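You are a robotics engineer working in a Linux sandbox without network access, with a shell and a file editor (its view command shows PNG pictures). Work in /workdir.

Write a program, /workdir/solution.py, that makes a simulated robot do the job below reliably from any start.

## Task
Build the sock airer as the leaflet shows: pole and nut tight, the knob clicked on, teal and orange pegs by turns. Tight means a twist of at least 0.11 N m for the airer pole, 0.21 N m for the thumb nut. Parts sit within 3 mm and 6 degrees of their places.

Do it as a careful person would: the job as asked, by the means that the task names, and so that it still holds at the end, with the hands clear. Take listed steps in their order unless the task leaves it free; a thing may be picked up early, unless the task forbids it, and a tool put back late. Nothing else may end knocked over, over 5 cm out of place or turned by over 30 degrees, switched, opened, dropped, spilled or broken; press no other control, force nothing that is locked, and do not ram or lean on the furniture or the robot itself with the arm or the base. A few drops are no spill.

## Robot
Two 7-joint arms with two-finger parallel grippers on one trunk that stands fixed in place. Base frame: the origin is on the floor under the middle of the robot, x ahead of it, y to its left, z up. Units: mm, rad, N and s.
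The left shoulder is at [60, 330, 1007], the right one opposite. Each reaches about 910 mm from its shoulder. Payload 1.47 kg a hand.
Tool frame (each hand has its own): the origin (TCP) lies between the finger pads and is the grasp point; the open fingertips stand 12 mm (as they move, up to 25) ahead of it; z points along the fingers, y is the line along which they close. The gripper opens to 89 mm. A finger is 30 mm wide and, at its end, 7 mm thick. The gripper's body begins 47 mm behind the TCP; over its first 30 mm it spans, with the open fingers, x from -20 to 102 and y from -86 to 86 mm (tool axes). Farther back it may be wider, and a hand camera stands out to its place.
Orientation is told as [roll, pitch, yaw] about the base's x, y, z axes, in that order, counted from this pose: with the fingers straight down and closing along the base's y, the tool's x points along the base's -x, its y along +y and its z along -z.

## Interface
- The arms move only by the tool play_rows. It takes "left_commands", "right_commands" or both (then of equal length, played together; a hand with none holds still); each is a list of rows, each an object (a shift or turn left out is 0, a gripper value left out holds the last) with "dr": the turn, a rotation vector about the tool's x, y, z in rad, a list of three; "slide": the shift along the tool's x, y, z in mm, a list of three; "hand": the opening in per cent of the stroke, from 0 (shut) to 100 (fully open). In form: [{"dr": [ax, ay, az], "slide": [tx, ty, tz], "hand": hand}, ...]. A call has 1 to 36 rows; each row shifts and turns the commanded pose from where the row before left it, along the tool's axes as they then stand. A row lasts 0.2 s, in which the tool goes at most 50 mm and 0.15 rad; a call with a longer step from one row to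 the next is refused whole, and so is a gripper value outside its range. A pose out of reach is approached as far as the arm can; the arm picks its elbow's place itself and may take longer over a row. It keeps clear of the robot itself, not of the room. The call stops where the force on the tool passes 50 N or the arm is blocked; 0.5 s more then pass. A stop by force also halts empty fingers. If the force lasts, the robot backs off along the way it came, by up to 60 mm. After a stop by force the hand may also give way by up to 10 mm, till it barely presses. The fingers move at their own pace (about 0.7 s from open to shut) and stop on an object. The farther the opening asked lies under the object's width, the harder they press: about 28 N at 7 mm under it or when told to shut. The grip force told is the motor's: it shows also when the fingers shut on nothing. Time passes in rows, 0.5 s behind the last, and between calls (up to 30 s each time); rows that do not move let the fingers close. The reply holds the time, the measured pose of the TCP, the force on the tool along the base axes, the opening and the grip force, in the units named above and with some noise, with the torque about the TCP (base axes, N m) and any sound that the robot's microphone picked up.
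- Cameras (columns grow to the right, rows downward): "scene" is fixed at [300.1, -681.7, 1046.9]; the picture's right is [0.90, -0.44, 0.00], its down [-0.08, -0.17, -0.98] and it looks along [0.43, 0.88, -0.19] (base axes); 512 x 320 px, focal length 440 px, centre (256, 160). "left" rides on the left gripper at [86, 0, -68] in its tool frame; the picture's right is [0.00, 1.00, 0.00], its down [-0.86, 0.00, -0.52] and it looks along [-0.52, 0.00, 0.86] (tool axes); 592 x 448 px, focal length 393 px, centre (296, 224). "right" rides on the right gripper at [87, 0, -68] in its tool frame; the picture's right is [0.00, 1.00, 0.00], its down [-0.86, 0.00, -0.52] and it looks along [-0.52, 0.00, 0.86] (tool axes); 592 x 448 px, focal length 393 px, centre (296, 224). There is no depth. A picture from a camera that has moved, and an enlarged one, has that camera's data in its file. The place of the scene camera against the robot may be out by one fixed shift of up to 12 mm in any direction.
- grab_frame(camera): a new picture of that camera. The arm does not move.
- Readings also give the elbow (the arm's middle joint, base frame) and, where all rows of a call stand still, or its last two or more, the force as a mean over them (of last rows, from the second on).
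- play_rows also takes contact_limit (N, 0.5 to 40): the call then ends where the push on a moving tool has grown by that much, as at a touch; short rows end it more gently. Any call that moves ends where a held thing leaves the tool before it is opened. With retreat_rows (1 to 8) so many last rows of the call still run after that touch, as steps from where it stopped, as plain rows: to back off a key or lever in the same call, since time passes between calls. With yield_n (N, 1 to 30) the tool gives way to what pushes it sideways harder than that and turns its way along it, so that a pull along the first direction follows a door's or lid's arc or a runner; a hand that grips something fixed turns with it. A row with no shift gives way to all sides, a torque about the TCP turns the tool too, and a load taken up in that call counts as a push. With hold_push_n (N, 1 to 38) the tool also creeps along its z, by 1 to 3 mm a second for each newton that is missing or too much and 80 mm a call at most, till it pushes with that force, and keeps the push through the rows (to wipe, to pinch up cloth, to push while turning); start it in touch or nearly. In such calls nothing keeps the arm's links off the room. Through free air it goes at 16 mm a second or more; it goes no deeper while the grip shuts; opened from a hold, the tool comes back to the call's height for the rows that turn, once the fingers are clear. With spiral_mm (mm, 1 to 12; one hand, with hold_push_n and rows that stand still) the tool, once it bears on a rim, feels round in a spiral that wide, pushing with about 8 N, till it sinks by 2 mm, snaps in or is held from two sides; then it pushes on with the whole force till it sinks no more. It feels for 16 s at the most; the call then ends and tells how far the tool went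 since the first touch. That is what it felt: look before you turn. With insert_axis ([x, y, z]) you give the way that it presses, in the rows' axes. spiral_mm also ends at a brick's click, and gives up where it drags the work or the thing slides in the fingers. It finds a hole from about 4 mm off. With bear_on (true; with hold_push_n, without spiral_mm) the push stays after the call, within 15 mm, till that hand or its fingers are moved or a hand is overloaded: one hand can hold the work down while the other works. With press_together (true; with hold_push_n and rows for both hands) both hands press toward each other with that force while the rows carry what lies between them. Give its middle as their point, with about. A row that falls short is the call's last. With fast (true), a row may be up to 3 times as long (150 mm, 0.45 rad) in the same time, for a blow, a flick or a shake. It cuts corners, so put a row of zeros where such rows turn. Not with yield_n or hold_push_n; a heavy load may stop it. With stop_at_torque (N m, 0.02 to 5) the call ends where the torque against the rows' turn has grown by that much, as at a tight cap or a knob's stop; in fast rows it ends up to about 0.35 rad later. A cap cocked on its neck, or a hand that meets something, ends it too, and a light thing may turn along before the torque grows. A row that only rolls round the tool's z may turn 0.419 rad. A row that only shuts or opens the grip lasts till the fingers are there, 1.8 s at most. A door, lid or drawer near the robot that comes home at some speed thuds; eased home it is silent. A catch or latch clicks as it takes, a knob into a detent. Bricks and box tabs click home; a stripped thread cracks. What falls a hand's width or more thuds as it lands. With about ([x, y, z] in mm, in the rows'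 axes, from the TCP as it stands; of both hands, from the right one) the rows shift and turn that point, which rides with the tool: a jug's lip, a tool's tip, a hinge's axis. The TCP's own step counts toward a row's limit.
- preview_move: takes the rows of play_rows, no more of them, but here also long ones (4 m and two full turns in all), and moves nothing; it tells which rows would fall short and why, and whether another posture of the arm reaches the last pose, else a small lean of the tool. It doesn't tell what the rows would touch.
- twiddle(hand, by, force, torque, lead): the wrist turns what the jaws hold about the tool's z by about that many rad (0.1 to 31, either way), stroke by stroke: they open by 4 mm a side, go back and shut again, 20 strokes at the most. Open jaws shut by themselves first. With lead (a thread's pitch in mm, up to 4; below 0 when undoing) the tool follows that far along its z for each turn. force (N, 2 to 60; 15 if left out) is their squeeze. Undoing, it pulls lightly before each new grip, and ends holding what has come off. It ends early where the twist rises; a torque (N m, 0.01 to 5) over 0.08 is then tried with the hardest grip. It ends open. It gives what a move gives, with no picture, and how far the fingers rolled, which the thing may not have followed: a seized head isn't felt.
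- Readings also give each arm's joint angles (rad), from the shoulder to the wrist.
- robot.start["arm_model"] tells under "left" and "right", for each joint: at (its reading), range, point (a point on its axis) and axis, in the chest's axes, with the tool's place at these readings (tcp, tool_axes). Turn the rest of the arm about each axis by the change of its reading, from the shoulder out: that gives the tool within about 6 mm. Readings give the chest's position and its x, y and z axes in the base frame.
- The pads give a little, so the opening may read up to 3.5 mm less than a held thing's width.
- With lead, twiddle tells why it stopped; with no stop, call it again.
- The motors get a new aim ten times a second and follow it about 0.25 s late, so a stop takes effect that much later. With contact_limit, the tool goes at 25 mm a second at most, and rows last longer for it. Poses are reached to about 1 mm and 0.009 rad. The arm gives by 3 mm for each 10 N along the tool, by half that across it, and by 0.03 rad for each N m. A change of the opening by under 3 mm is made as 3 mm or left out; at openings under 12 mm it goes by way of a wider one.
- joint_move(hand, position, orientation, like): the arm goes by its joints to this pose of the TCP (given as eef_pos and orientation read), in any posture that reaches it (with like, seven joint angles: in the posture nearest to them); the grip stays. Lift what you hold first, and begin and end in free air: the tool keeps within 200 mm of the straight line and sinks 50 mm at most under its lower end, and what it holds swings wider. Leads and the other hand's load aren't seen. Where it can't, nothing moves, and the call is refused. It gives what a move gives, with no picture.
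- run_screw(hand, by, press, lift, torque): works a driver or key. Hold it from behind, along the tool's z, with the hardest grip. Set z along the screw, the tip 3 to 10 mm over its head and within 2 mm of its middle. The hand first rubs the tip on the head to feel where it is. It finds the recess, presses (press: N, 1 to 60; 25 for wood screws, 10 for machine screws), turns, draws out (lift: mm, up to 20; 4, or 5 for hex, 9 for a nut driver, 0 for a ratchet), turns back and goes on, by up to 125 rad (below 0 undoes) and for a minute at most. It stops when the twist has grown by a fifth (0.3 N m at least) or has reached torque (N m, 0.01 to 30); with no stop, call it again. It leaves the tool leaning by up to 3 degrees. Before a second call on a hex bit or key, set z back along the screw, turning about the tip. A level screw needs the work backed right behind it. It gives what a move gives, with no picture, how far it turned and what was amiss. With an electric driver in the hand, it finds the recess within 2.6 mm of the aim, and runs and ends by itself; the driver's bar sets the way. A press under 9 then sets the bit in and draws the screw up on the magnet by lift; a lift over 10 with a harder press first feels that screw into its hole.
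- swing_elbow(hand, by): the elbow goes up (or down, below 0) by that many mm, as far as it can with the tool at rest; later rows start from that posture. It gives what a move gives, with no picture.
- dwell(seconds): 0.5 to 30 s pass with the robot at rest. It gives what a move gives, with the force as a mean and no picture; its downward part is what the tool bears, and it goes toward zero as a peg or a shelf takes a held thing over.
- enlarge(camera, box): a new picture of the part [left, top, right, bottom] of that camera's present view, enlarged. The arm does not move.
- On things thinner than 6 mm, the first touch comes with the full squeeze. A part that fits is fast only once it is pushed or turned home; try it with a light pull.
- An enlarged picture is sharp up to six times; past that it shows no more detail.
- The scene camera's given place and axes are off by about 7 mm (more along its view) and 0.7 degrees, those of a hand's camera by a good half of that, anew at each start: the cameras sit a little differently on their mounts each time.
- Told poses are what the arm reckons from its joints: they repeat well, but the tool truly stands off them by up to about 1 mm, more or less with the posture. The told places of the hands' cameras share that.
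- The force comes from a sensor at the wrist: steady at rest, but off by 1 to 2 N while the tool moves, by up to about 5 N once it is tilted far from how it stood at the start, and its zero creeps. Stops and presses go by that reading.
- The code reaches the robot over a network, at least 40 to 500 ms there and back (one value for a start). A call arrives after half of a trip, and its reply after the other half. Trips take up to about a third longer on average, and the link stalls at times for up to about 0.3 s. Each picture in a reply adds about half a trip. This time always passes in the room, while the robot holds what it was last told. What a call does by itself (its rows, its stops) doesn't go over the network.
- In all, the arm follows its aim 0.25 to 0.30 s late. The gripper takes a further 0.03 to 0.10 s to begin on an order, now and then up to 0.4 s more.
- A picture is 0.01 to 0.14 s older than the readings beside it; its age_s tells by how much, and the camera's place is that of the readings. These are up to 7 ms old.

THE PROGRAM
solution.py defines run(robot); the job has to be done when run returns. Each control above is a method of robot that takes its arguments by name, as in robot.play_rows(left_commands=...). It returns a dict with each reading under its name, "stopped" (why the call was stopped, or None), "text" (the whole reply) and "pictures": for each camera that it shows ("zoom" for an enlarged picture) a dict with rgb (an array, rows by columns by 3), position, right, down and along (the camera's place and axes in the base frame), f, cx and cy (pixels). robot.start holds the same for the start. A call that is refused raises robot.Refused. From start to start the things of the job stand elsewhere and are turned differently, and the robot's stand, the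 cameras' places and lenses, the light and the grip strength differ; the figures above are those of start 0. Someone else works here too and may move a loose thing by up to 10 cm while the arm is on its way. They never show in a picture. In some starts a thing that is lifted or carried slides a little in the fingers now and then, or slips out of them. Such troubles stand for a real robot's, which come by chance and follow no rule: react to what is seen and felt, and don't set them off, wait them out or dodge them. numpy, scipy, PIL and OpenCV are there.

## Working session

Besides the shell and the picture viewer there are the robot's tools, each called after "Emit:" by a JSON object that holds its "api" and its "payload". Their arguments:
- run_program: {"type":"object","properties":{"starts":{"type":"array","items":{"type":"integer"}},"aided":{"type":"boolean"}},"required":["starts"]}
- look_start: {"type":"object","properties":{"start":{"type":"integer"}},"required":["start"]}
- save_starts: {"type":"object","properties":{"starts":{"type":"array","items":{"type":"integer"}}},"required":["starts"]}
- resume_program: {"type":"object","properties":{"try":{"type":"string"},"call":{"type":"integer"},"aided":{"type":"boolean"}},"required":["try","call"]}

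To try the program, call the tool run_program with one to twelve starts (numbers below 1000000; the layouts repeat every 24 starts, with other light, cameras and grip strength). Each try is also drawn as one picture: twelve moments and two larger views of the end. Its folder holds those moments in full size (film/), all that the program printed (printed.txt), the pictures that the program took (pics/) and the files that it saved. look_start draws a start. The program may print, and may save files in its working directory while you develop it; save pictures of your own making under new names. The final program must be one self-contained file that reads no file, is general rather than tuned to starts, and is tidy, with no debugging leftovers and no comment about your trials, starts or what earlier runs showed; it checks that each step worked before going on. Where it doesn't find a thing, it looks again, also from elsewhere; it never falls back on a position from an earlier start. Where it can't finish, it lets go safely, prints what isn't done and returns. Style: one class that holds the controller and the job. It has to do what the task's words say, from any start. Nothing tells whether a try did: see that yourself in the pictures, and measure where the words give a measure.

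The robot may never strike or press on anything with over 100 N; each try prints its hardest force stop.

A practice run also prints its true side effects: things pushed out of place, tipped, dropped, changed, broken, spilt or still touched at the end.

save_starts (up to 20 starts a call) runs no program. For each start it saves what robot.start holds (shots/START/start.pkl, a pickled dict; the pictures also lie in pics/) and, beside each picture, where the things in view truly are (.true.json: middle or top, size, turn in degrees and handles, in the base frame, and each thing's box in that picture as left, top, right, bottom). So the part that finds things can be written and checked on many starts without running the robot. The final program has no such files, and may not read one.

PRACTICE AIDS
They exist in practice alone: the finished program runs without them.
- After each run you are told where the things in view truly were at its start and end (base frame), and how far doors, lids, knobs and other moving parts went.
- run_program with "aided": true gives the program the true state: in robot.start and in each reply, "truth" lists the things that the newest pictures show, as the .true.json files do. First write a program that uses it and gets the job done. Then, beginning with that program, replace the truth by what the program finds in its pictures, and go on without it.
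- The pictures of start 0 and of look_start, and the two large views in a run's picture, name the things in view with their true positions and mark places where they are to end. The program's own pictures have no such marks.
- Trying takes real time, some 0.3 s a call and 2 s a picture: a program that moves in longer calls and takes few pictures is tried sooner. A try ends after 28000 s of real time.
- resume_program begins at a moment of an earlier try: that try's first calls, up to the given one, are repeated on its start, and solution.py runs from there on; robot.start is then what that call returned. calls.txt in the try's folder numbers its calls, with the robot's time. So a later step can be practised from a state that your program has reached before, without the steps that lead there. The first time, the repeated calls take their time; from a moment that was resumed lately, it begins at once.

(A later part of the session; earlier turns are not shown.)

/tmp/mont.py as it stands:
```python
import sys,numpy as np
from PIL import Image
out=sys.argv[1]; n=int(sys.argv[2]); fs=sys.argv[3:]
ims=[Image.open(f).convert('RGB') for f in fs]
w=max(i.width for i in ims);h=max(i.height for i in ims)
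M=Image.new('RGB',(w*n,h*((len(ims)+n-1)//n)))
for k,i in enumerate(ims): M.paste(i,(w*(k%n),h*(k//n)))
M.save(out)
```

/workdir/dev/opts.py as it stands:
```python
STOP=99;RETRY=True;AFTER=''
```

```bash
cd /workdir && cat dev/p3_control.py
```

```text
# ---------------------------------------------------------------- the controller and the job

def new_thing(kind, place, axes, state="loose"):
    """state: loose, held or fitted. A held thing also has its hand, and its offset and turn in the tool's axes."""
    return SimpleNamespace(kind=kind, place=np.array(place, float), axes=axes, state=state)


def cloud_of(thing):
    return PARTS[thing.kind].shell @ thing.axes.T + thing.place


def eye_of(arm):
    return arm.place + ARM_LENGTH * arm.axes[:, 0]


def support_of(thing):
    """Points on the block, rack or tray that a part is laid out on."""
    if thing.kind == "arm":
        return grid_around((45, 0, TENON - 1), (32, 24), 8) @ thing.axes.T + thing.place
    if thing.kind in PEGS:
        return grid_around(level(thing.place, 776), 21, 7)
    return grid_around(thing.place - UP, 32, 8) if PARTS[thing.kind].rest > TABLE else np.zeros((0, 3))


class AirerBuilder:
    """Drives both arms through the leaflet's steps. A step that goes wrong raises RuntimeError and is tried anew."""

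    def __init__(self, robot):
        self.robot = robot
        self.readings = dict(robot.start)
        chest = np.array(self.readings["chest position"], float)
        self.shoulder = {hand: chest + robot.start["arm_model"][hand]["point"][1] for hand in HANDS}
        self.aim = {hand: self.pose(hand)[1] for hand in HANDS}
        self.camera = {hand: self.camera_on_tool(hand) for hand in HANDS}
        self.mount = {hand: np.zeros(6) for hand in HANDS}
        self.things, self.supports = [], []
        self.held = None
        self.clicked = False

    # ------------------------------------------------------------ readings

    def call(self, control, **arguments):
        reply = getattr(self.robot, control)(**arguments)
        self.readings.update(reply)
        self.clicked |= "snap" in reply["text"] or "click" in reply["text"]
        if self.held is not None:
            position, axes = self.pose(self.held.hand)
            self.held.place, self.held.axes = position + axes @ self.held.offset, axes @ self.held.turn
            if self.width(self.held.hand) < self.held.width - 3.0:
                lost, self.held = self.held, None
                self.things.remove(lost)
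                raise RuntimeError(f"the {lost.kind} slipped out of the fingers")
        return reply

    def pose(self, hand):
        angles = self.readings[f"{hand}_orientation"]
        return np.array(self.readings[f"{hand}_eef_pos"], float), Rotation.from_euler("xyz", angles).as_matrix() @ TOLD_ZERO

    def width(self, hand):
        return float(self.readings[f"{hand}_grip_width"])

    def radial(self, hand, point):
        return bearing(point - self.shoulder[hand])

    def spare(self, hand, position, axes):
        return spare_reach(self.shoulder[hand], position, axes)

    def find(self, kind, state):
        return [thing for thing in self.things if thing.kind == kind and thing.state == state]

    # ------------------------------------------------------------ moving

    def follow(self, hand, poses, still=0, opening=None, **options):
        """Plays rows through the poses, counted from the measured position. Tells whether it got through."""
        position = self.pose(hand)[0]
        for start in range(0, len(poses), 32):
            rows, aim = [], self.aim[hand]
            for next_position, next_axes in poses[start:start + 32]:
                slide, turn = np.round(aim.T @ (next_position - position), 1), np.round(rotvec(aim.T @ next_axes), 3)
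                rows.append({"slide": slide.tolist(), "dr": turn.tolist()})
                position, aim = position + aim @ slide, aim @ rot(turn)
            if opening is not None:
                rows[0]["hand"] = min(100.0, 100 * opening / STROKE)
            self.aim[hand] = aim
            reply = self.call("play_rows", **{f"{hand}_commands": rows + [{"slide": [0, 0, 0]}] * still}, **options)
            if np.linalg.norm(rotvec(aim.T @ self.pose(hand)[1])) > 0.016:
                self.aim[hand] = self.pose(hand)[1]
            if reply["stopped"]:
                return False
        return True

    def glide(self, hand, position, axes=None, pace=20.0, **options):
        """A straight move of pace mm a row."""
        start, aim = self.pose(hand)[0], self.aim[hand]
        turn = np.zeros(3) if axes is None else rotvec(axes @ aim.T)
        count = int(max(np.linalg.norm(position - start) / pace, np.linalg.norm(turn) / 0.08)) + 1
        shares = np.arange(1, count + 1) / count
        return self.follow(hand, [(start + s * (position - start), rot(s * turn) @ aim) for s in shares], **options)

    def shift(self, hand, step, pace=15.0, **options):
        position, axes = self.pose(hand)
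        return self.glide(hand, within_reach(self.shoulder[hand], position + step, axes, 2.0), pace=pace, **options)

    def settle(self, hand, position, axes, point=np.zeros(3), tolerance=0.6):
        """Goes to a pose in free air, and corrects until a point given in the tool's axes is over its place."""
        self.glide(hand, position, axes, still=2)
        for _ in range(3):
            reached, reached_axes = self.pose(hand)
            error = position + axes @ point - reached - reached_axes @ point
            if np.hypot(*error[:2]) < tolerance and abs(error[2]) < 0.9:
                return
            self.shift(hand, error, still=2)
        if np.linalg.norm(error) > 2.5:
            raise RuntimeError(f"the {hand} hand doesn't reach its place")

    def grip(self, hand, opening):
        self.call("play_rows", **{f"{hand}_commands": [{"hand": min(100.0, 100 * opening / STROKE)}]})

    def clouds(self, without=None):
        return [cloud_of(t) for t in self.things if t.state != "held" and t is not without] + self.supports

    def gaps(self, hand, poses, width, clouds, load=None):
        """How near the hand (with its load) comes to each cloud of points in any of the poses."""
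        gaps = np.full(len(clouds), 99.0)
        if not clouds:
            return gaps
        points, owner = np.vstack(clouds), np.repeat(np.arange(len(clouds)), [len(cloud) for cloud in clouds])
        boxes = gripper_boxes(width)
        for position, axes in poses:
            bodies = [(position, axes, boxes)]
            if load is not None:
                bodies.append((position + axes @ load.offset, axes @ load.turn, PARTS[load.kind].boxes))
            near = (points[:, 2] > min(lowest(*body) for body in bodies) - 30) & (
                np.linalg.norm(points - position + 100 * axes[:, 2], axis=1) < 300)
            if near.any():
                wrist = np.linalg.norm(points[near] - wrist_point(self.shoulder[hand], position, axes), axis=1) - 50
                np.minimum.at(gaps, owner[near], np.min([wrist] + [box_gaps(points[near], *body) for body in bodies], 0))
        return gaps

    def route(self, hand, position, axes, height):
        """Poses that lead up to the height, across and down, with the wrist's roll kept inside its range."""
        start = self.pose(hand)[0]
        (heading, lean), (last_heading, last_lean) = heading_and_lean(self.aim[hand]), heading_and_lean(axes)
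        veer = wrap(self.radial(hand, position) - self.radial(hand, start))
        turn = veer + wrap(last_heading - self.radial(hand, position)) - wrap(heading - self.radial(hand, start))
        corners = [np.r_[start, heading, lean], np.r_[level(start, height), heading, lean],
                   np.r_[level(position, height), heading + turn, last_lean], np.r_[position, heading + turn, last_lean]]
        pace = 35.0 if self.held is None else 25.0
        poses = []
        for a, b in zip(corners, corners[1:]):
            count = max(np.linalg.norm((b - a)[:3]) / pace, (abs(b[3] - a[3]) + np.linalg.norm((b - a)[4:])) / 0.11)
            if count > 0.02:
                for share in np.interp(np.arange(1, int(count) + 3), [0, 1, int(count) + 1, int(count) + 2],
                                       np.array([0, 0.5, int(count) + 0.5, int(count) + 1]) / (int(count) + 1)):
                    x = a + share * (b - a)
                    tool = yawed(x[3]) @ rot(x[4:]) @ FINGERS_DOWN
                    poses.append((within_reach(self.shoulder[hand], x[:3], tool, 2.0), tool))
        return poses

    def travel(self, hand, position, axes, opening=None):
        """Takes the hand to a pose over the lowest route that clears everything; the other hand makes room first."""
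        other = HANDS[1 - HANDS.index(hand)]
        if self.held is None or self.held.hand != other:
            self.park(other)
        self.cross(hand, position, axes, opening)
        if self.wound(hand) > 1.3:
            self.park(hand)
            self.cross(hand, position, axes, opening)

    def cross(self, hand, position, axes, opening=None):
        position = within_reach(self.shoulder[hand], position, axes, 2.0)
        load = self.held if self.held is not None and self.held.hand == hand else None
        width, clouds = max(self.width(hand), opening or 0.0), self.clouds()
        ends = self.gaps(hand, [self.pose(hand), (position, axes)], width, clouds, load)
        best = None
        for height in max(self.pose(hand)[0][2], position[2]) + np.arange(0, 330, 30):
            poses = self.route(hand, position, axes, height)
            lack = np.max(np.minimum(ends - 3, 25) - self.gaps(hand, poses, width, clouds, load), initial=0.0)
            if best is None or lack < best[0] - 1:
                best = lack, poses
            if lack <= 0:
                break
        if not self.follow(hand, best[1], still=2, opening=opening):
            raise RuntimeError(f"the {hand} hand was stopped on its way")

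    def parking(self, hand):
        side = np.sign(self.shoulder[hand][1])
        return np.array([540.0, 30 + 530 * side, 1080.0]), attitude(0.4 * side, 0.1)

    def wound(self, hand):
        """How far the upper arm or the forearm has rolled out of the plain posture."""
        angles = self.readings[f"{hand}_joint angles"]
        return max(abs(angles[2]), abs(angles[4]) / 1.5)

    def park(self, hand):
        if np.linalg.norm(self.pose(hand)[0] - self.parking(hand)[0]) > 40:
            self.cross(hand, *self.parking(hand))
            if self.wound(hand) > 0.6:
                self.unwind(hand)

    def unwind(self, hand):
        """Parks the arm in its plain posture, with the camera on the far side of the hand."""
        position, axes = self.parking(hand)
        self.call("joint_move", hand=hand, position=position.tolist(), like=[0.0, 0.0, 0.0, 1.5, 0.0, 1.0, 0.0],
                  orientation=Rotation.from_matrix(axes @ TOLD_ZERO).as_euler("xyz").tolist())
        self.aim[hand] = axes

    # ------------------------------------------------------------ looking

    def camera_on_tool(self, hand):
        view, (position, axes) = make_view(self.robot.start["pictures"][hand], np.zeros(6)), self.pose(hand)
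        return SimpleNamespace(position=axes.T @ (view.position - position), axes=axes.T @ view.axes, focal=view.focal,
                               centre=view.centre, size=np.array(view.image.shape[1::-1], float))

    def look(self, hand, centre=None, radius=None):
        """A picture from the hand's camera, enlarged to what lies within radius of centre where these are given."""
        if centre is None:
            return make_view(self.call("grab_frame", camera=hand)["pictures"][hand], self.mount[hand])
        told, mount, (position, axes) = self.camera[hand], self.mount[hand], self.pose(hand)
        camera = SimpleNamespace(position=position + axes @ (told.position + told.axes @ mount[:3]),
                                 axes=axes @ told.axes @ rot(mount[3:]), focal=told.focal, centre=told.centre)
        half = told.size / 2 * np.clip(2 * radius / abs(pixel_size(camera, centre)) / told.size[1], 1 / 6, 1)
        middle = np.clip(project(camera, centre), half, told.size - half)
        box = [int(round(value)) for value in np.r_[middle - half, middle + half]]
        return make_view(self.call("enlarge", camera=hand, box=box)["pictures"]["zoom"], mount)

    def measure(self, hand, thing, focus, radius, search, spread, frame=UPRIGHT, pivot=None):
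        """Looks closely at a thing's point focus, and fits the thing's pose to that picture."""
        view = self.look(hand, thing.place + thing.axes @ focus, radius)
        bodies = [(*self.pose(hand), gripper_boxes(self.width(hand))[:9])]
        bodies += [(t.place, t.axes, PARTS[t.kind].boxes) for t in self.things
                   if t is not thing and apart(t.place, thing.place) < 200]

        def hidden(points):
            mask = np.any([screened(view.position, points + 0.3 * UP, *body) for body in bodies], axis=0)
            return mask | (points[:, 2] < 777) if thing.kind in PEGS and thing.state == "loose" else mask

        found = fit(view, thing.kind, thing.place, thing.axes, search, spread, frame, pivot, hidden)
        found.view = view
        return found

    def sight(self, hand, thing, search=8.0, focus=None, radius=None):
        """Corrects the place of a thing that stands upright. Tells whether it was seen."""
        part = PARTS[thing.kind]
        if focus is None:
            focus = np.array([48.0, 0, ARM_HEIGHT]) if thing.kind == "arm" else 0.7 * part.height * UP
            radius = search + (62.0 if thing.kind == "arm" else part.radius + 0.15 * part.height + 3)
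        turn = {"arm": 0.08, "hub": 0.5}.get(thing.kind, 0.0)
        found = self.measure(hand, thing, focus, radius, [search, search, 0, 0, 0, turn], [20, 20, 0, 0, 0, 2 * turn],
                             pivot=thing.place + thing.axes @ focus)
        if found.support >= 0.5:
            thing.place, thing.axes = found.place, found.axes
        return found.support >= 0.5

    def sight_held(self):
        """Measures how the held thing lies in the fingers; it may have slid or swung between the pads."""
        thing, part = self.held, PARTS[self.held.kind]
        position, axes = self.pose(thing.hand)
        focus, radius = {"arm": ([12.0, 0, 20], 32.0), "pole": (160.0 * UP, 24.0)}.get(
            thing.kind, (0.7 * part.height * UP, part.radius + 0.15 * part.height + 3))
        for slack in (1.0, 3.0):
            found = self.measure(thing.hand, thing, np.array(focus), radius + 5 * (slack - 1),
                                 slack * np.array([4, 0, 4, 0, 0.1, 0]), slack * np.array([3, 1, 3, 0.01, 0.05, 0]),
                                 axes, position + (tip_ahead(part.width) - 6) * axes[:, 2])
            if found.support >= 0.5:
                thing.place, thing.axes = found.place, found.axes
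                thing.offset, thing.turn = axes.T @ (found.place - position), axes.T @ found.axes
                return True
        return False

    def survey(self):
        """Finds all loose parts, from further viewpoints too while any is missing."""
        viewpoints = [("left", (620, 130, 1150), -0.3, LOOK_DOWN), ("left", (640, 380, 1160), 0.0, LOOK_DOWN),
                      ("right", (650, -50, 1160), 0.2, 0.6), ("right", (690, -170, 1090), 0.3, 0.9)]
        further = [("right", (660, -200, 1120), 0.0, LOOK_DOWN), ("right", (560, -40, 1100), 0.5, 0.8),
                   ("left", (700, 480, 1090), 0.1, LOOK_DOWN), ("left", (700, 220, 1140), -0.2, 0.8)]
        hits = []
        for count, (hand, eye, heading, lean) in enumerate(viewpoints + further, 1):
            axes = attitude(heading, lean)
            self.travel(hand, eye - axes @ self.camera[hand].position, axes, STROKE)
            view = self.look(hand)
            hits += [(kind, *hit) for kind, part in PARTS.items() if self.wanted(kind)
                     for hit in spot(view, kind, level((690, 130), part.rest), (260, 540))]
            if count >= len(viewpoints) and self.take_stock(hits):
                return

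    def wanted(self, kind):
        return PARTS[kind].count - len(self.find(kind, "fitted")) - len(self.find(kind, "held"))

    def take_stock(self, hits):
        """Replaces the loose things by the best supported hits that don't overlap. Tells whether all are there."""
        self.things = [thing for thing in self.things if thing.state != "loose"]
        weighed = []
        for kind, score, place, yaw in hits:
            agreeing = sum(hit[1] for hit in hits if hit[0] == kind and apart(hit[2], place) < 12) - score
            weighed.append((score + 0.15 * agreeing, new_thing(kind, place, yawed(yaw))))
        for weight, thing in sorted(weighed, key=lambda pair: -pair[0]):
            middle = thing.place + thing.axes @ PARTS[thing.kind].paint.mean(0)
            taken = any(np.min(np.linalg.norm(cloud_of(other) - middle, axis=1)) < 16 for other in self.things)
            if weight > 0.62 and not taken and len(self.find(thing.kind, "loose")) < self.wanted(thing.kind):
                self.things.append(thing)
                support = support_of(thing)
                if len(support) and all(np.linalg.norm(old.mean(0) - support.mean(0)) > 10 for old in self.supports):
                    self.supports.append(support)
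        return all(len(self.find(kind, "loose")) == self.wanted(kind) for kind in PARTS)

    def loose(self, kind):
        if not self.find(kind, "loose"):
            self.survey()
        if not self.find(kind, "loose"):
            raise RuntimeError(f"no loose {kind} is to be seen")
        return self.find(kind, "loose")

    def calibrate(self, hand):
        """Finds how the hand's camera truly sits, from views of the hub from several sides."""
        hub = self.loose("hub")[0]
        top, radial = hub.place + HUB_HEIGHT * UP, self.radial(hand, hub.place)
        self.mount[hand] = np.zeros(6)
        sightings = []
        for distance, roll, lean, aside in ((190, 0, 0.7, 0), (110, 0, 0.5, 0), (110, 1.5, 0.5, 0), (110, -1.5, 0.5, 0),
                                            (85, -0.3, 0.35, 0.4)):
            axes = attitude(radial + roll, lean, radial + aside)
            position = top - distance * axes[:, 2]
            while self.gaps(hand, [(position, axes)], STROKE, self.clouds()).min() < 25:
                position = position - 10 * axes[:, 2]
            self.travel(hand, position, axes, STROKE)
            self.call("dwell", seconds=0.6)
            view = self.look(hand, top, 52.0)
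            hits = spot(view, "hub", hub.place, 30, 1.5, 0.3)
            if hits:
                found = fit(view, "hub", hits[0][1], yawed(hits[0][2]), [2, 2, 16, 0, 0, 0], [9, 9, 30, 0.02, 0.02, 0.2],
                            np.c_[view.axes[:, 0], np.cross(unit(view.position - top), view.axes[:, 0]),
                                  unit(view.position - top)], hits[0][1] + HUB_HEIGHT * UP)
                sightings += [(view, found)] if found.support > 0.7 else []
        mount, misfit = fit_mount(sightings, TABLE) if len(sightings) >= 4 else (None, np.inf)
        if misfit > 0.5:
            raise RuntimeError(f"the {hand} camera's views of the hub don't agree")
        self.mount[hand] = mount
```

```bash
cd /workdir && cat dev/p4_job.py
```

```text
    # ------------------------------------------------------------ taking and placing

    def awkwardness(self, hand, position, axes, width, clouds, rise):
        """The cost of bringing the hand straight down to a pose from rise above it; infinite where it can't be done."""
        spare = min(self.spare(hand, position, axes), self.spare(hand, position + rise * UP, axes))
        roll = abs(wrap(heading_and_lean(axes)[0] - self.radial(hand, position)))
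        if spare < 3 or roll > 2.95:
            return np.inf
        gaps = self.gaps(hand, [(position + lift * UP, axes) for lift in (0, 25, 55, 100)], width, clouds)
        return np.sum((np.maximum(14 - gaps, 0) / 4) ** 2) + 50 * np.sum(np.maximum(3 - gaps, 0)) + (
            max(45 - spare, 0) / 20) ** 2 + (roll / 0.8) ** 2

    def pick_pose(self, hand, thing, lean):
        """The least awkward pose in which to take a thing, as (cost, position, axes)."""
        part, (offset, turn) = PARTS[thing.kind], grasp(thing.kind, lean)
        if thing.kind == "arm":
            pivot = level((offset[0], 0), part.bite + 5)
            rolls = [rot([roll, 0, 0]) for roll in np.arange(-0.25, 0.26, 0.05)]
            options = [(100 * np.sum(rotvec(roll) ** 2), thing.place + thing.axes @ (pivot + roll @ (offset - pivot)),
                        thing.axes @ roll @ turn) for roll in rolls]
        else:
            headings = self.radial(hand, thing.place) + np.arange(-1.5, 1.51, 0.15)
            options = [(0.0, thing.place + yawed(h) @ offset, yawed(h) @ turn) for h in headings]
        clouds = [cloud for cloud in self.clouds(thing) if cloud[:, 2].max() > thing.place[2] + part.bite]
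        return min(((cost + self.awkwardness(hand, position, axes, part.width + part.play, clouds, 25), position, axes)
                    for cost, position, axes in options), key=lambda option: option[0])

    def put_pose(self, hand, kind, offset, turn, goal, yaws=None, rise=30.0):
        """The least awkward way to set down a part that the tool holds at offset and turn, as (cost, part's yaw)."""
        if yaws is None:
            yaws = self.radial(hand, goal) - heading_and_lean(turn)[0] + np.arange(-1.5, 1.51, 0.15)
        clouds = [cloud for cloud in self.clouds() if apart(cloud.mean(0), goal) > 3 or kind == "arm"]
        return min((self.awkwardness(hand, goal + yawed(yaw) @ offset, yawed(yaw) @ turn, PARTS[kind].width + 8, clouds, rise),
                    yaw) for yaw in yaws)

    def plan(self, things, goal, rise=30.0):
        """Chooses one of the things, a hand and a lean, such that it can be both taken and set down at goal."""
        kind = things[0].kind
        plans = [(np.inf,)]
        for rank, lean in enumerate(PARTS[kind].leans):
            for hand in HANDS:
                put = 1.5 * rank + self.put_pose(hand, kind, *grasp(kind, lean), goal, None, rise)[0]
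                if put < min(plan[0] for plan in plans):
                    plans += [(put + self.pick_pose(hand, thing, lean)[0], hand, thing, lean) for thing in things]
        best = min(plans, key=lambda plan: plan[0])
        if best[0] == np.inf:
            raise RuntimeError(f"the {kind} is out of reach")
        return best[1:]

    def take(self, hand, thing, lean):
        """Looks at the thing from close by, grips it and lifts it clear."""
        part = PARTS[thing.kind]
        _, position, axes = self.pick_pose(hand, thing, lean)
        expected = thing.place
        self.travel(hand, position + 75 * UP, axes, STROKE)
        if not self.sight(hand, thing) or apart(thing.place, expected) > 9:
            raise RuntimeError(f"the {thing.kind} isn't where it was")
        _, position, axes = self.pick_pose(hand, thing, lean)
        self.grip(hand, part.width + part.play)
        clear = min(part.height - part.bite + 8, 25.0)
        self.settle(hand, position + clear * UP, axes, tolerance=0.8)
        self.shift(hand, (position[2] - self.pose(hand)[0][2]) * UP, 3.0, contact_limit=5.0)
        if self.pose(hand)[0][2] > position[2] + 2.5:
            self.shift(hand, 40 * UP)
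            raise RuntimeError(f"the fingers met something at the {thing.kind}")
        self.grip(hand, 0.0)
        if not part.width - 4 < self.width(hand) < part.width + 2:
            self.let_go(hand, part.width + part.play)
            raise RuntimeError(f"the fingers missed the {thing.kind}")
        position, axes = self.pose(hand)
        thing.offset, thing.turn = axes.T @ (thing.place - position), axes.T @ thing.axes
        if thing.kind == "arm":
            offset, turn = grasp("arm", 0.0)
            thing.offset, thing.turn = -turn.T @ offset, turn.T
        thing.state, thing.hand, thing.width, thing.home, self.held = "held", hand, self.width(hand), thing.place, thing
        self.shift(hand, {"foot": 12, "teal peg": 45, "orange peg": 45}.get(thing.kind, 28) * UP, 6.0)

    def fetch(self, kind, goal, rise=30.0):
        """Takes a loose part of that kind for goal, unless one is in hand already. Returns it and the hand."""
        if self.held is not None and self.held.kind != kind:
            self.set_down(self.held.home)
        if self.held is None:
            self.take(*self.plan(self.loose(kind), goal, rise))
        return self.held, self.held.hand

    def let_go(self, hand, opening, state="loose", rise=45.0):
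        if self.held is not None:
            self.held.state, self.held = state, None
        self.grip(hand, opening)
        self.shift(hand, rise * UP, 8.0)

    def carrying_pose(self, place, yaw):
        """The tool's pose that has the held thing upright at that place and yaw."""
        axes = yawed(yaw) @ self.held.turn.T
        return place - axes @ self.held.offset, axes

    def held_yaw(self):
        return bearing((rot(swing(self.held.axes[:, 2], UP)) @ self.held.axes)[:, 0])

    def lower(self, height, pace=1.5, limit=6.0):
        """Lowers the held thing straight down to the height, or until it touches. Tells how far above it is."""
        self.shift(self.held.hand, (height - 2.0 - self.held.place[2]) * UP, pace, contact_limit=limit)
        return self.held.place[2] - height

    def insert(self, goal, yaw, entry, slack=1.5):
        """Lines the held thing up over goal and lowers it from the height entry, feeling round where it catches."""
        thing, hand = self.held, self.held.hand
        self.glide(hand, *self.carrying_pose(level(goal, max(entry + 4, thing.place[2])), yaw))
        self.settle(hand, *self.carrying_pose(level(goal, entry + 3), yaw), thing.offset)
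        nudges = [toward(k * 0.8 * np.pi) for k in range(5)]
        while self.lower(goal[2]) > slack:
            if not nudges:
                raise RuntimeError(f"the {thing.kind} doesn't go home")
            self.shift(hand, 2 * UP)
            self.shift(hand, level(goal + nudges.pop(0) - thing.place, 0))

    def hover(self, goal, entry, back, yaws=None):
        """Brings the held thing over and a little behind goal, where the camera sees both, and measures its grip."""
        thing, hand = self.held, self.held.hand
        turn = thing.turn.T
        cost, yaw = self.put_pose(hand, thing.kind, -turn @ thing.offset, turn, goal, yaws, entry - goal[2] + 5)
        if cost == np.inf:
            raise RuntimeError(f"the place of the {thing.kind} is out of reach")
        position, axes = self.carrying_pose(level(goal, entry + (20 if thing.kind == "arm" else 10)), yaw)
        self.travel(hand, position - back * toward(heading_and_lean(axes)[0]), axes)
        self.call("dwell", seconds=0.6)
        if not self.sight_held():
            raise RuntimeError(f"the {thing.kind} can't be made out in the fingers")
        return yaw

    def sight_airer(self, hand, kind, thing=None):
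        """Measures the fitted part that the next one goes on or into, and moves the whole airer along with it."""
        thing = thing or self.find(kind, "fitted")[0]
        before = thing.place
        focus, radius = {"foot": (28 * UP, 20.0), "pole": (176 * UP, 18.0), "hub": (HUB_HEIGHT * UP, 36.0),
                         "disc": (10 * UP, 32.0), "nut": (14 * UP, 22.0),
                         "arm": (np.array([ARM_LENGTH - 8, 0, ARM_HEIGHT]), 30.0)}[kind]
        if not self.sight(hand, thing, 6.0, focus, radius):
            raise RuntimeError(f"the airer's {kind} isn't where it was")
        if kind != "arm":
            for other in self.things:
                if other.state == "fitted" and other is not thing:
                    other.place = other.place + thing.place - before
        return thing

    def site(self, kind):
        return level(self.find("foot", "fitted")[0].place, SEAT[kind])

    def set_down(self, place, state="loose"):
        thing, hand = self.held, self.held.hand
        turn = thing.turn.T
        yaw = self.put_pose(hand, thing.kind, -turn @ thing.offset, turn, place)[1]
        self.travel(hand, *self.carrying_pose(place + (12 if place[2] == TABLE else 40) * UP, yaw))
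        self.lower(place[2] - 2)
        self.let_go(hand, PARTS[thing.kind].width + PARTS[thing.kind].play, state)
        thing.place, thing.axes = level(thing.place, place[2]), yawed(yaw)

    # ------------------------------------------------------------ the leaflet's steps

    def get_ready(self):
        for hand in HANDS:
            self.unwind(hand)
        self.survey()
        for hand in reversed(HANDS):
            if not self.mount[hand].any():
                self.calibrate(hand)
        self.survey()

    def choose_site(self):
        """A place for the foot that both hands reach well, with room for the airer's arms."""
        foot = self.loose("foot")[0]
        small = [thing for thing in self.things if thing.kind in ("hub", "nut", "knob")]
        fixed = np.vstack([cloud_of(t) for t in self.things if t is not foot and all(t is not s for s in small)] + self.supports)

        def cost(site):
            room = np.min(np.linalg.norm((fixed - site)[:, :2], axis=1))
            left, right = (apart(site, self.shoulder[hand]) for hand in HANDS)
            return (max(140 - room, 0) / 25) ** 2 + 100 * (room < 88) + 3 * len(self.in_the_way(site)) + (
                max(left - 570, 0) / 25) ** 2 + (max(right - 760, 0) / 30) ** 2 + (
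                max(590 - site[0], 0) / 10) ** 2 + apart(site, foot.place) / 200

        return min(grid_around((620, 190, TABLE), (50, 110), 10), key=cost)

    def in_the_way(self, site):
        room = {"hub": 130, "nut": 185, "knob": 185}
        return [t for t in self.things if t.state == "loose" and apart(t.place, site) < room.get(t.kind, 0)]

    def place_foot(self):
        """Moves the foot to the site, having first moved aside the small parts that lie there."""
        if self.held is not None:
            self.set_down(self.held.home)
        site = self.choose_site()
        for thing in self.in_the_way(site):
            others = np.vstack(self.clouds(thing))[:, :2]
            aside = min((place for place in grid_around((610, 0, TABLE), (80, 140), 10) if apart(place, site) > 200),
                        key=lambda place: apart(place, thing.place) + 8 * max(
                            75 - np.linalg.norm(others - place[:2], axis=1).min(), 0))
            self.take(*self.plan([thing], aside))
            self.set_down(aside)
        self.fetch("foot", site)
        self.set_down(site, "fitted")

    def fit_pole(self):
        if not self.find("pole", "fitted"):
            stud = TABLE + PARTS["foot"].height
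            _, hand = self.fetch("pole", self.site("pole"))
            yaw = self.hover(self.site("pole"), stud, 70.0)
            self.sight_airer(hand, "foot")
            self.insert(self.site("pole") + THREAD["pole"] * UP, yaw, stud, 3.5)
            self.let_go(hand, 36.0, "fitted", 75.0)
        self.screw("pole", POLE_TIP - 14, [0.06] * 4)
        self.tighten_pole()

    def screw(self, kind, height, torques):
        """Grips a part that sits on its thread from above, and turns it until it holds one of the torques."""
        hand, thing = "left", self.find(kind, "fitted")[0]
        axes = attitude(self.radial(hand, thing.place))
        self.travel(hand, level(thing.place, POLE_TIP + 50) - 30 * axes[:, 0], axes, PARTS[kind].width + 30)
        self.call("dwell", seconds=0.6)
        self.settle(hand, level(self.sight_airer(hand, kind).place, POLE_TIP + 36), axes)
        if not self.shift(hand, (height - self.pose(hand)[0][2]) * UP, 4.0, contact_limit=5.0):
            raise RuntimeError(f"the fingers met something at the {kind}")
        for torque in torques:
            reply = self.call("twiddle", hand=hand, by=25.0, force=60.0, torque=torque, lead=PITCH)
            self.aim[hand] = self.pose(hand)[1]
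            if "rose to the torque" in reply["text"]:
                break
        else:
            raise RuntimeError(f"the {kind} doesn't come tight")
        self.let_go(hand, PARTS[kind].width + 20, rise=50.0)
        thing.place = self.site(kind)

    def tighten_pole(self):
        """Swings the hand round the pole's thick part, where the pads hold more twist, and tries that it stands firm."""
        hand, position = "left", level(self.site("pole"), 845.0)
        axes = attitude(self.radial(hand, position), 1.15)

        def turn(angle, pace, **options):
            self.grip(hand, 0.0)
            here = self.pose(hand)[0]
            turns = yawed(-np.arange(pace, angle, pace))
            went = self.follow(hand, [(here, turned @ self.aim[hand]) for turned in turns], **options)
            self.grip(hand, 36.0)
            return went

        self.travel(hand, position - 65 * axes[:, 2], axes, 45.0)
        for _ in range(3):
            self.settle(hand, position, axes)
            turn(0.46, 0.03)
            self.settle(hand, position, axes)
            firm = not turn(0.15, 0.01, stop_at_torque=0.15)
            if firm:
                break
        self.shift(hand, -65 * self.pose(hand)[1][:, 2])
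        if not firm:
            raise RuntimeError("the pole doesn't come tight")

    def thread_on(self, kind, target="pole", slack=2.5):
        """Slips a part with a bore over the pole, lining it up by the fitted part that is named as target."""
        goal = self.site(kind) + THREAD.get(kind, 0.0) * UP
        thing, hand = self.fetch(kind, goal, POLE_TIP - goal[2] + 8)
        yaws = self.radial("left", goal) + np.pi / 6 + np.arange(6) * np.pi / 3 if kind == "hub" else None
        yaw = self.hover(goal, POLE_TIP, PARTS[kind].radius + (32 if target == "disc" else 20), yaws)
        goal = level(self.sight_airer(hand, target).place, goal[2])
        self.insert(goal, yaw, POLE_TIP, slack)
        self.let_go(hand, thing.width + 10, "fitted", POLE_TIP - goal[2] + 20)
        thing.place, thing.axes = goal, yawed(yaw)

    def fit_arm(self):
        """Puts an arm into the free socket that keeps the loose hub best balanced."""
        hand, hub, top = "left", self.find("hub", "fitted")[0], SEAT["hub"] + HUB_HEIGHT
        if self.held is None:
            self.take(hand, min(self.loose("arm"), key=lambda arm: apart(arm.place, hub.place)), 0.0)
        thing, before = self.held, bearing(hub.axes[:, 0])
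        taken = [bearing(arm.axes[:, 0]) for arm in self.find("arm", "fitted")]
        sockets = [yaw for yaw in before + np.arange(6) * np.pi / 3 if all(abs(wrap(yaw - other)) > 0.5 for other in taken)]
        imbalance = sum(map(toward, taken), 0.1 * unit(thing.place - hub.place))
        yaw = min(sockets, key=lambda yaw: toward(yaw) @ imbalance)
        self.hover(self.site("arm") + SOCKET_RADIUS * toward(yaw), top, 27.0, [yaw])
        turned = wrap(bearing(self.sight_airer(hand, "hub").axes[:, 0]) - before)
        for arm in self.find("arm", "fitted"):
            arm.axes = yawed(turned) @ arm.axes
            arm.place = self.site("arm") + SOCKET_RADIUS * arm.axes[:, 0]
        goal = self.site("arm") + SOCKET_RADIUS * toward(yaw + turned)
        self.insert(goal, yaw + turned, top, 3.0)
        self.let_go(hand, 20.0, "fitted", 50.0)
        thing.place, thing.axes = goal, yawed(yaw + turned)

    def fit_arms(self):
        while len(self.find("arm", "fitted")) < 6:
            self.fit_arm()
            if len(self.find("arm", "fitted")) == 6:
                self.inspect()

    def fit_nut(self):
        if not self.find("nut", "fitted"):
            self.thread_on("nut", "disc", 3.5)
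        height = SEAT["nut"] + THREAD["nut"] + 3 + tip_ahead(PARTS["nut"].width)
        self.screw("nut", height, [0.32] * 4 + [0.28, 0.25])
        self.inspect()

    def fit_knob(self):
        """Sets the knob on the pole's tip and presses it with shut fingers until it is heard to click."""
        if not self.find("knob", "fitted"):
            self.clicked = False
            self.thread_on("knob", "nut", 5.0)
        hand, top = "left", self.site("knob") + (PARTS["knob"].height + tip_ahead(0.0)) * UP
        axes = attitude(self.radial(hand, top))
        self.travel(hand, top + 20 * UP, axes, 0.0)
        self.settle(hand, top + 10 * UP, axes)
        touched = not self.shift(hand, -16 * UP, 1.5, contact_limit=4.0)
        for force in (20.0, 30.0, 38.0) if touched else ():
            self.follow(hand, [(self.pose(hand)[0], self.aim[hand])], still=12, hold_push_n=force)
            if self.clicked:
                break
        self.shift(hand, 50 * UP)
        if not (touched and self.clicked):
            raise RuntimeError("the knob doesn't click on")

    def fit_peg(self):
        """Puts a peg into the next free eye round the airer, of the other colour than the one before it."""
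        arms = sorted(self.find("arm", "fitted"), key=lambda arm: bearing(arm.axes[:, 0]))
        fitted = [next((kind for kind in PEGS for peg in self.find(kind, "fitted") if apart(peg.place, eye_of(arm)) < 30), None)
                  for arm in arms]
        index = min((k for k in range(6) if fitted[k] is None), key=lambda k: fitted[k - 1] is None)
        arm, kind = arms[index], PEGS[fitted[index - 1] == PEGS[0]]
        top = SEAT[kind] + PEG_SHANK
        thing, hand = self.fetch(kind, level(eye_of(arm), SEAT[kind]), PEG_SHANK + 10)
        yaw = self.hover(level(eye_of(arm), SEAT[kind]), top, 45.0)
        goal = level(eye_of(self.sight_airer(hand, "arm", arm)), SEAT[kind])
        self.insert(goal, yaw, top, 3.0)
        self.let_go(hand, thing.width + 10, "fitted", 40.0)
        thing.place, thing.axes = goal, UPRIGHT

    def fit_pegs(self):
        while any(self.wanted(kind) for kind in PEGS) or self.held is not None:
            self.fit_peg()
            if not any(self.wanted(kind) for kind in PEGS):
                self.inspect()

    # ------------------------------------------------------------ checking and recovering

    def inspect(self):
        """Looks down on the airer to see where it stands, how it is turned and which arms and pegs it has."""
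        hand = "right" if self.held is not None and self.held.hand == "left" else "left"
        for height, back in ((1190, 0), (1190, 0), (1230, 60)):
            axes = attitude(self.radial(hand, self.site("foot")), LOOK_DOWN)
            eye = level(self.site("foot"), height) - back * unit(level(axes[:, 0], 0))
            self.travel(hand, eye - axes @ self.camera[hand].position, axes, STROKE)
            view = self.look(hand)
            hits = spot(view, "foot", self.site("foot"), 160, least=0.35)
            moved = hits[0][1] - self.site("foot") if hits else None
            if hits and np.linalg.norm(moved) > 3.5:
                for thing in self.things:
                    thing.place = thing.place + moved * (thing.state == "fitted")
            if hits and np.linalg.norm(moved) < 30:
                break
        else:
            raise RuntimeError("the airer can't be made out")
        if self.find("hub", "fitted"):
            self.things = [t for t in self.things if t.state != "fitted" or t.kind not in PEGS + ("arm",)]
            for yaw in arm_yaws(view, self.site("arm"), -1.0 if self.find("disc", "fitted") else 0.4):
                arm = new_thing("arm", self.site("arm") + SOCKET_RADIUS * toward(yaw), yawed(yaw), "fitted")
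                self.find("hub", "fitted")[0].axes = arm.axes
                self.things += [arm] + [new_thing(kind, level(eye_of(arm), SEAT[kind]), UPRIGHT, "fitted") for kind in PEGS
                                        if spot(view, kind, level(eye_of(arm), SEAT[kind]), 6, least=0.3)]

    def draw_clear(self):
        """Lifts both hands straight out of whatever they are at, and parks them."""
        for hand in sorted(HANDS, key=lambda hand: self.pose(hand)[0][2]):
            self.aim[hand] = self.pose(hand)[1]
            if self.pose(hand)[0][2] < 1040:
                if self.held is None or self.held.hand != hand:
                    self.grip(hand, self.width(hand) + 10)
                self.shift(hand, (1050 - self.pose(hand)[0][2]) * UP, 10.0)
            self.park(hand)

    def recover(self):
        self.draw_clear()
        if self.find("foot", "fitted"):
            self.inspect()
        if self.held is None:
            self.survey()

    def attempt(self, name, step):
        """Tries a step until it works, for as long as the tries get further. Tells whether it was done."""
        failures, progress = 0, None
        while failures < 4:
            try:
                if progress is not None:
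                    self.recover()
                step()
                return True
            except (RuntimeError, self.robot.Refused) as setback:
                print(f"Setback while trying to {name}: {setback}.")
                fitted = sum(thing.state == "fitted" for thing in self.things)
                failures = 1 if progress is None or fitted > progress else failures + 1
                progress = max(fitted, progress or 0)
        return False

    def put_back(self):
        self.draw_clear()
        if self.held is not None:
            self.set_down(self.held.home)
            self.draw_clear()

    def steps(self):
        return [("find the parts", self.get_ready), ("place the foot", self.place_foot), ("screw on the pole", self.fit_pole),
                ("fit the bush", lambda: self.thread_on("bush")), ("fit the hub", lambda: self.thread_on("hub")),
                ("fit the arms", self.fit_arms), ("fit the disc", lambda: self.thread_on("disc")),
                ("screw on the nut", self.fit_nut), ("click on the knob", self.fit_knob), ("fit the pegs", self.fit_pegs)]

    def build(self):
        steps = self.steps()
        while steps and self.attempt(*steps[0]):
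            steps.pop(0)
        self.attempt("clear the hands", self.put_back)
        print("Not done: " + ", ".join(name for name, _ in steps) + "." if steps else "The sock airer is built.")


def run(robot):
    AirerBuilder(robot).build()
```

```bash
cd /workdir && cat dev/p9_dev.py dev/lib.py dev/lg.sh dev/exp.py; ls runs | tail -20
```

```text
# ======== DEV ONLY
import sys, pickle, glob, time, traceback, os
from PIL import Image
np.set_printoptions(precision=2, suppress=True, linewidth=170)
exec(open('/workdir/dev/opts.py').read())
LOG = open('log.txt', 'w')
_print = print
def log(*a): _print(*a, file=LOG, flush=True)
def print(*a): _print(*a); log('PRINT', *a)
_fit, _fit_mount = fit, fit_mount
DEV = None
def fit(view, kind, place, axes, *a, **k):
    f = _fit(view, kind, place, axes, *a, **k)
    log(f'   FIT #{DEV.n} {kind} sup={f.support:.2f} at {f.place} d={f.place-place} turn={rotvec(f.axes@axes.T)*1000} z={f.axes[:2,2]*1000}')
    im = np.clip(255*(np.clip(view.image,0,255)/255)**.8, 0, 255).astype(np.uint8).copy()
    if hasattr(f, 'outline'):
        for p, c in zip(project(view, f.outline[:, :3]@f.axes.T+f.place), f.edges.clear):
            if np.abs(p).max() < 5000: cv2.circle(im, (int(p[0]*16-8), int(p[1]*16-8)), 20, (0,255,0) if c else (255,0,255), -1, cv2.LINE_AA, 4)
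    cv2.putText(im, f'#{DEV.n} {kind} {f.support:.2f}', (5, 20), 0, .7, (255, 255, 0), 2)
    Image.fromarray(im).save(f'fit_{DEV.n:04d}_{kind.split()[-1]}.jpg', quality=85)
    return f
def fit_mount(*a):
    r = _fit_mount(*a); log('   MOUNT', r[0][:3], r[0][3:]*1000, r[1]); return r
class Dev(AirerBuilder):
    def call(self, control, **k):
        self.n += 1; t0 = time.time()
        try:
            return super().call(control, **k)
        finally:
            o = self.readings
            h = k.get('hand') or ('left' if 'left_commands' in k else 'right' if 'right_commands' in k else None)
            if h:
                rows = k.get(h+'_commands', [])
                extra = [l for l in o['text'].split('\n') if not l.startswith(('time_s', 'left_', 'right_', 'chest', 'left joints', 'right joints', 'truth'))]
                opt = {a: b for a, b in k.items() if a in ('contact_limit', 'hold_push_n', 'spiral_mm', 'by', 'torque')}
                log(f"#{self.n} t={o['time_s']} r{time.time()-t0:.1f} {control[:5]}{len(rows)} {h[0]} p={o[h+'_eef_pos']} F={o[h+'_contact_force']} T={o[h+'_torque']} w={o[h+'_grip_width']} q=[{' '.join('%.1f'%v for v in o[h+'_joint angles'])}]",
                    f"held={self.held.place}" if self.held is not None else '', opt or '', ' '.join(extra)[:260])
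    def take_stock(self, hits):
        r = super().take_stock(hits)
        log('   STOCK', r, [(t.kind, *t.place[:2].round().astype(int).tolist()) for t in self.things if t.state == 'loose'])
        return r
    def take(self, hand, thing, lean):
        log('   TAKE', hand, thing.kind, thing.place, lean); super().take(hand, thing, lean)
    def checkpoint(self, i):
        self.call('dwell', seconds=.5)
        state = {k: v for k, v in self.__dict__.items() if k not in ('robot', 'readings')}
        pickle.dump((i, state), open(f"ck_{self.readings['time_s']:.1f}_{self.readings['left_eef_pos'][0]:.1f}_{self.readings['right_eef_pos'][1]:.1f}.pkl", 'wb'))
        log(f'CHECK step {i} call {self.n}')
    def fit_arm(self):
        super().fit_arm(); self.checkpoint(self.step)
    def fit_peg(self):
        super().fit_peg(); self.checkpoint(self.step)
    def inspect(self):
        super().inspect(); log('   INSPECT', self.site('foot'), [(t.kind, round(np.degrees(bearing(t.place-self.site('foot'))))) for t in self.things if t.state == 'fitted' and t.kind in PEGS+('arm',)])
    def recover(self):
        log('RECOVER', traceback.format_exc()[-300:] if sys.exc_info()[0] else ''); super().recover()
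def run(robot):
    global DEV
    s = robot.start; first = 0
    if s['time_s'] > 0:
        def off(f):
            t, x, y = map(float, os.path.basename(f)[3:-4].split('_'))
            return abs(t-s['time_s'])*.2+abs(x-s['left_eef_pos'][0])+abs(y-s['right_eef_pos'][1])-1e-4*int(f.split('/')[-2][:3])
        f = min(glob.glob('/workdir/runs/*/ck_*.pkl'), key=off); print(f, off(f))
        DEV = Dev.__new__(Dev); first, state = pickle.load(open(f, 'rb'))
        DEV.__dict__.update(state); DEV.robot = robot; DEV.readings = dict(s)
        for t in DEV.things:
            if t.state == 'fitted' and abs(t.place[2]-SEAT[t.kind]) < 1.5: t.place = level(t.place, SEAT[t.kind])
    else:
        DEV = Dev(robot); DEV.n = 0
    t0 = time.time()
    try:
        for i, (name, step) in enumerate(DEV.steps()):
            if i < first: continue
            if i >= STOP: break
            log('STEP', name); DEV.step = i
            if not RETRY: step()
            elif not DEV.attempt(name, step):
                print('FAILED', name); break
            DEV.checkpoint(i+1)
        if STOP > 20: DEV.attempt('clear', DEV.put_back)
        if AFTER: exec(AFTER, {**globals(), "d": DEV})
    except Exception:
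        log(traceback.format_exc()); print(traceback.format_exc()[-700:])
    print('real', round(time.time()-t0), 'cpu', round(time.process_time()))
import os,pickle,json,sys
from PIL import Image
for f in ('p1_geom.py','p2_vision.py'):
    exec(compile(open('/workdir/dev/'+f).read(),f,'exec'))
def load(f):
    j=json.load(open(f[:-4]+'.json'));p={k:(np.array(v) if isinstance(v,list) else v) for k,v in j.items()}
    p['rgb']=np.array(Image.open(f).convert('RGB'));return p
MOUNT4={'right':np.array([-2.16,-1.8,-1.8,-.00172,.00374,-.00042]),'left':np.array([3.5,2.4,14.7,-.00367,.00309,.00052])}
def overlay(view,founds,scale=1,gain=1.):
    im=np.clip(255*(np.clip(view.image,0,255)/255)**(1/gain),0,255).astype(np.uint8).copy()
    if scale!=1: im=cv2.resize(im,None,fx=scale,fy=scale,interpolation=cv2.INTER_CUBIC)
    for f in founds:
        if not hasattr(f,'outline'): continue
        uv=project(view,f.outline[:,:3]@f.axes.T+f.place)*scale
        for p,c in zip(uv,f.edges.clear):
            if np.abs(p).max()<5000: cv2.circle(im,(int(p[0]*16-8),int(p[1]*16-8)),20,(0,255,0) if c else (255,0,255),-1,cv2.LINE_AA,4)
    return im
def mont(ims,n,out):
    h=max(i.shape[0] for i in ims);w=max(i.shape[1] for i in ims)
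    M=np.zeros((h*((len(ims)+n-1)//n),w*n,3),np.uint8)
    for k,i in enumerate(ims): M[k//n*h:k//n*h+i.shape[0],k%n*w:k%n*w+i.shape[1]]=i
    Image.fromarray(M).save(out)
def plane_grid(v,O,U,W,u0,u1,w0,w1,res,step,gain=1.):
    u=np.arange(u0,u1,res);w=np.arange(w1,w0,-res)
    P=np.asarray(O,float)+u[None,:,None]*U+w[:,None,None]*W
    im=np.clip(255*(np.clip(sample(v.image,project(v,P)),0,255)/255)**(1/gain),0,255).astype(np.uint8).copy();g=im.copy()
    for a in np.arange(np.ceil(u0/step)*step,u1,step):
        x=int(round((a-u0)/res));cv2.line(g,(x,0),(x,len(w)),(255,255,0),1);cv2.putText(im,'%d'%a,(x+1,10),0,.33,(255,0,0));cv2.putText(g,'%d'%a,(x+1,10),0,.33,(255,0,0))
    for a in np.arange(np.ceil(w0/step)*step,w1,step):
        y=int(round((w1-a)/res));cv2.line(g,(0,y),(len(u),y),(255,255,0),1);cv2.putText(im,'%d'%a,(0,y-1),0,.33,(255,0,0));cv2.putText(g,'%d'%a,(0,y-1),0,.33,(255,0,0))
    return cv2.addWeighted(im,.7,g,.3,0)
np.set_printoptions(precision=3,suppress=True,linewidth=150)
#!/bin/bash
# usage: lg.sh run [from-pattern] : compact log
sed -n "/${2:-.}/,\$p" /workdir/runs/$1*/log.txt | sed -E "${T:-s/ T=\[[^]]*\]//;} ${Q:-s/ q=\[[^]]*\]//;}"' s/: the force on the tool changed.*//; s/ t=[0-9.]+ r[0-9.]+//; s/\{.contact_limit.: ([0-9.]+)\}/L\1/; s/stopped in row/stop/; s/ \((left|right) hand\)//; s/  +/ /g' | cut -c1-${W:-200}
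h='left'
d.readings.update(d.robot.start); d.aim[h]=d.pose(h)[1]
def truth():
    r=d.call('grab_frame', camera='scene')
    log('  TRUTH', [(x['name'],x['centre'][2],x['yaw']) for x in r['truth'] if x['name'] in('airer pole','airer foot','thumb nut','airer hub','clamp disc')])
truth()
for tq,by in ((0.07,5),(0.14,1),(0.2,1),(0.25,1),(0.3,1),(0.35,1),(0.45,1)):
    d.call('twiddle', hand=h, by=by, force=60, torque=tq, lead=1.25)
    truth()
011_start4
012_start4
013_start4
014_start4
015_start4
016_start4
017_start4
018_start4
019_start4
020_start4
021_start4
022_start4
023_start4
024_start4
025_start4
026_start4
027_start24
027_start25
027_start26
027_start27
```

```bash
cd /workdir && ls runs/027_start24/pics | tail -30 | tr '\n' ' '; tail -30 runs/027_start24/log.txt | cut -c1-220; python3 /tmp/mont.py /tmp/a.png 2 runs/027_start24/pics/335_left.png runs/027_start24/pics/357_left.png runs/027_start27/fit_0090_pole.jpg $(ls runs/027_start27/fit_009[1-9]_foot.jpg | head -1)
```

```text
310_zoom.json 310_zoom.png 320_zoom.json 320_zoom.png 321_zoom.json 321_zoom.png 333_left.json 333_left.png 335_left.json 335_left.png 338_left.json 338_left.png 341_left.json 341_left.png 343_left.json 343_left.png 345_left.json 345_left.png 348_left.json 348_left.png 349_left.json 349_left.png 351_left.json 351_left.png 354_left.json 354_left.png 355_left.json 355_left.png 357_left.json 357_left.png #285 t=667.6 r2.4 play_1 l p=[666.1, 201.3, 922.9] F=[-0.2, 0.1, 0.6] T=[-0.02, -0.06, -0.02] w=19.9 q=[-0.5 0.9 1.2 1.4 -0.8 1.4 -2.2]   
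#286 t=669.6 r1.1 play_7 l p=[665.7, 201.5, 970.7] F=[-0.5, 0.1, 0.4] T=[-0.02, -0.11, -0.03] w=19.9 q=[-0.5 0.9 1.2 1.3 -0.8 1.5 -2.3]   
CHECK step 5 call 287
#288 t=678.1 r4.0 play_34 l p=[588.9, 197.9, 1086.3] F=[-0.3, 0.0, 0.2] T=[0.01, -0.05, -0.03] w=88.9 q=[-1.8 0.3 2.1 2.0 -0.2 0.8 -0.1]   
#289 t=679.8 r0.9 play_5 l p=[582.3, 197.5, 1086.4] F=[-0.1, 0.3, 0.5] T=[-0.04, 0.0, -0.06] w=88.9 q=[-2.0 0.3 2.3 2.1 -0.4 0.7 0.3]   
#290 t=683.6 r2.1 play_16 l p=[539.9, 560.1, 1079.8] F=[-0.2, 0.0, 0.6] T=[0.0, -0.05, -0.02] w=88.9 q=[-2.5 -0.3 1.8 1.6 0.3 1.4 -0.3]   
#291 t=686.9 r2.0 joint0 l p=[540.5, 560.1, 1079.8] F=[0.4, -0.3, 0.2] T=[0.04, 0.03, -0.01] w=88.9 q=[-0.4 0.1 -0.1 1.6 0.0 1.3 -0.1]   
#292 t=690.7 r2.2 play_16 l p=[580.8, 197.5, 1086.4] F=[0.0, -0.2, 0.3] T=[0.02, 0.0, -0.03] w=88.9 q=[0.0 -0.2 0.2 2.1 0.1 0.7 -0.0]   
#294 t=692.3 r0.8 play_4 l p=[582.0, 197.7, 1087.6] F=[-0.1, -0.2, 0.4] T=[0.02, -0.02, -0.03] w=88.9 q=[0.0 -0.2 0.2 2.1 0.1 0.7 -0.0]   
#296 t=694.7 r1.3 play_8 l p=[523.7, 212.0, 1126.6] F=[-0.3, -0.3, 0.1] T=[0.03, -0.05, -0.02] w=88.9 q=[0.1 -0.4 0.1 2.2 0.1 0.8 -0.1]   
PRINT Setback while trying to fit the arms: the airer can't be made out.
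RECOVER 
#298 t=698.7 r2.2 play_16 l p=[540.4, 560.0, 1080.4] F=[0.3, -0.2, 0.2] T=[0.02, 0.02, -0.02] w=88.9 q=[-0.3 0.1 -0.2 1.6 0.0 1.3 -0.1]   
#299 t=702.5 r2.0 play_16 l p=[581.8, 197.6, 1085.8] F=[0.1, 0.1, 0.6] T=[-0.01, 0.04, -0.06] w=88.9 q=[0.1 -0.2 0.1 2.1 0.0 0.7 -0.0]   
#301 t=704.1 r0.8 play_4 l p=[581.7, 197.4, 1086.8] F=[0.2, -0.1, 0.3] T=[0.01, 0.01, -0.04] w=88.9 q=[0.1 -0.2 0.1 2.1 0.0 0.7 -0.0]   
#303 t=706.5 r1.2 play_8 l p=[523.6, 212.0, 1127.6] F=[0.0, -0.3, 0.3] T=[0.03, -0.01, -0.02] w=88.9 q=[0.1 -0.4 0.1 2.2 0.1 0.8 -0.1]   
PRINT Setback while trying to fit the arms: the airer can't be made out.
RECOVER 
#305 t=710.5 r2.1 play_16 l p=[539.9, 559.9, 1080.0] F=[0.2, 0.1, 0.4] T=[-0.02, 0.0, -0.02] w=88.9 q=[-0.2 0.1 -0.2 1.6 0.0 1.3 -0.1]   
#306 t=714.3 r2.1 play_16 l p=[581.8, 197.5, 1087.1] F=[-0.1, -0.5, 0.1] T=[0.06, -0.03, 0.0] w=88.9 q=[0.1 -0.2 0.1 2.1 0.0 0.7 -0.0]   
#309 t=716.9 r1.5 play_8 l p=[523.9, 212.0, 1126.4] F=[0.3, -0.3, 0.4] T=[0.04, 0.04, -0.02] w=88.9 q=[0.1 -0.4 0.1 2.2 0.1 0.8 -0.0]   
PRINT Setback while trying to fit the arms: the airer can't be made out.
RECOVER 
#311 t=720.9 r2.3 play_16 l p=[540.4, 560.0, 1080.3] F=[0.1, -0.5, -0.2] T=[0.08, -0.01, -0.01] w=88.9 q=[-0.2 0.1 -0.2 1.6 0.0 1.3 -0.1]   
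#312 t=724.7 r2.2 play_16 l p=[581.6, 197.6, 1086.2] F=[0.2, 0.0, 0.1] T=[-0.01, 0.01, -0.05] w=88.9 q=[0.1 -0.2 0.1 2.1 0.0 0.7 -0.0]   
#315 t=727.3 r1.3 play_8 l p=[523.5, 212.4, 1127.2] F=[0.1, 0.1, -0.2] T=[-0.02, -0.03, -0.05] w=88.9 q=[0.1 -0.4 0.1 2.2 0.1 0.8 -0.0]   
PRINT Setback while trying to fit the arms: the airer can't be made out.
PRINT FAILED fit the arms
#317 t=731.3 r2.2 play_16 l p=[540.2, 559.7, 1079.4] F=[-0.4, 0.0, -0.1] T=[-0.01, -0.08, -0.02] w=88.9 q=[-0.2 0.1 -0.3 1.6 0.0 1.3 -0.1]   
PRINT real 549 cpu 25
```

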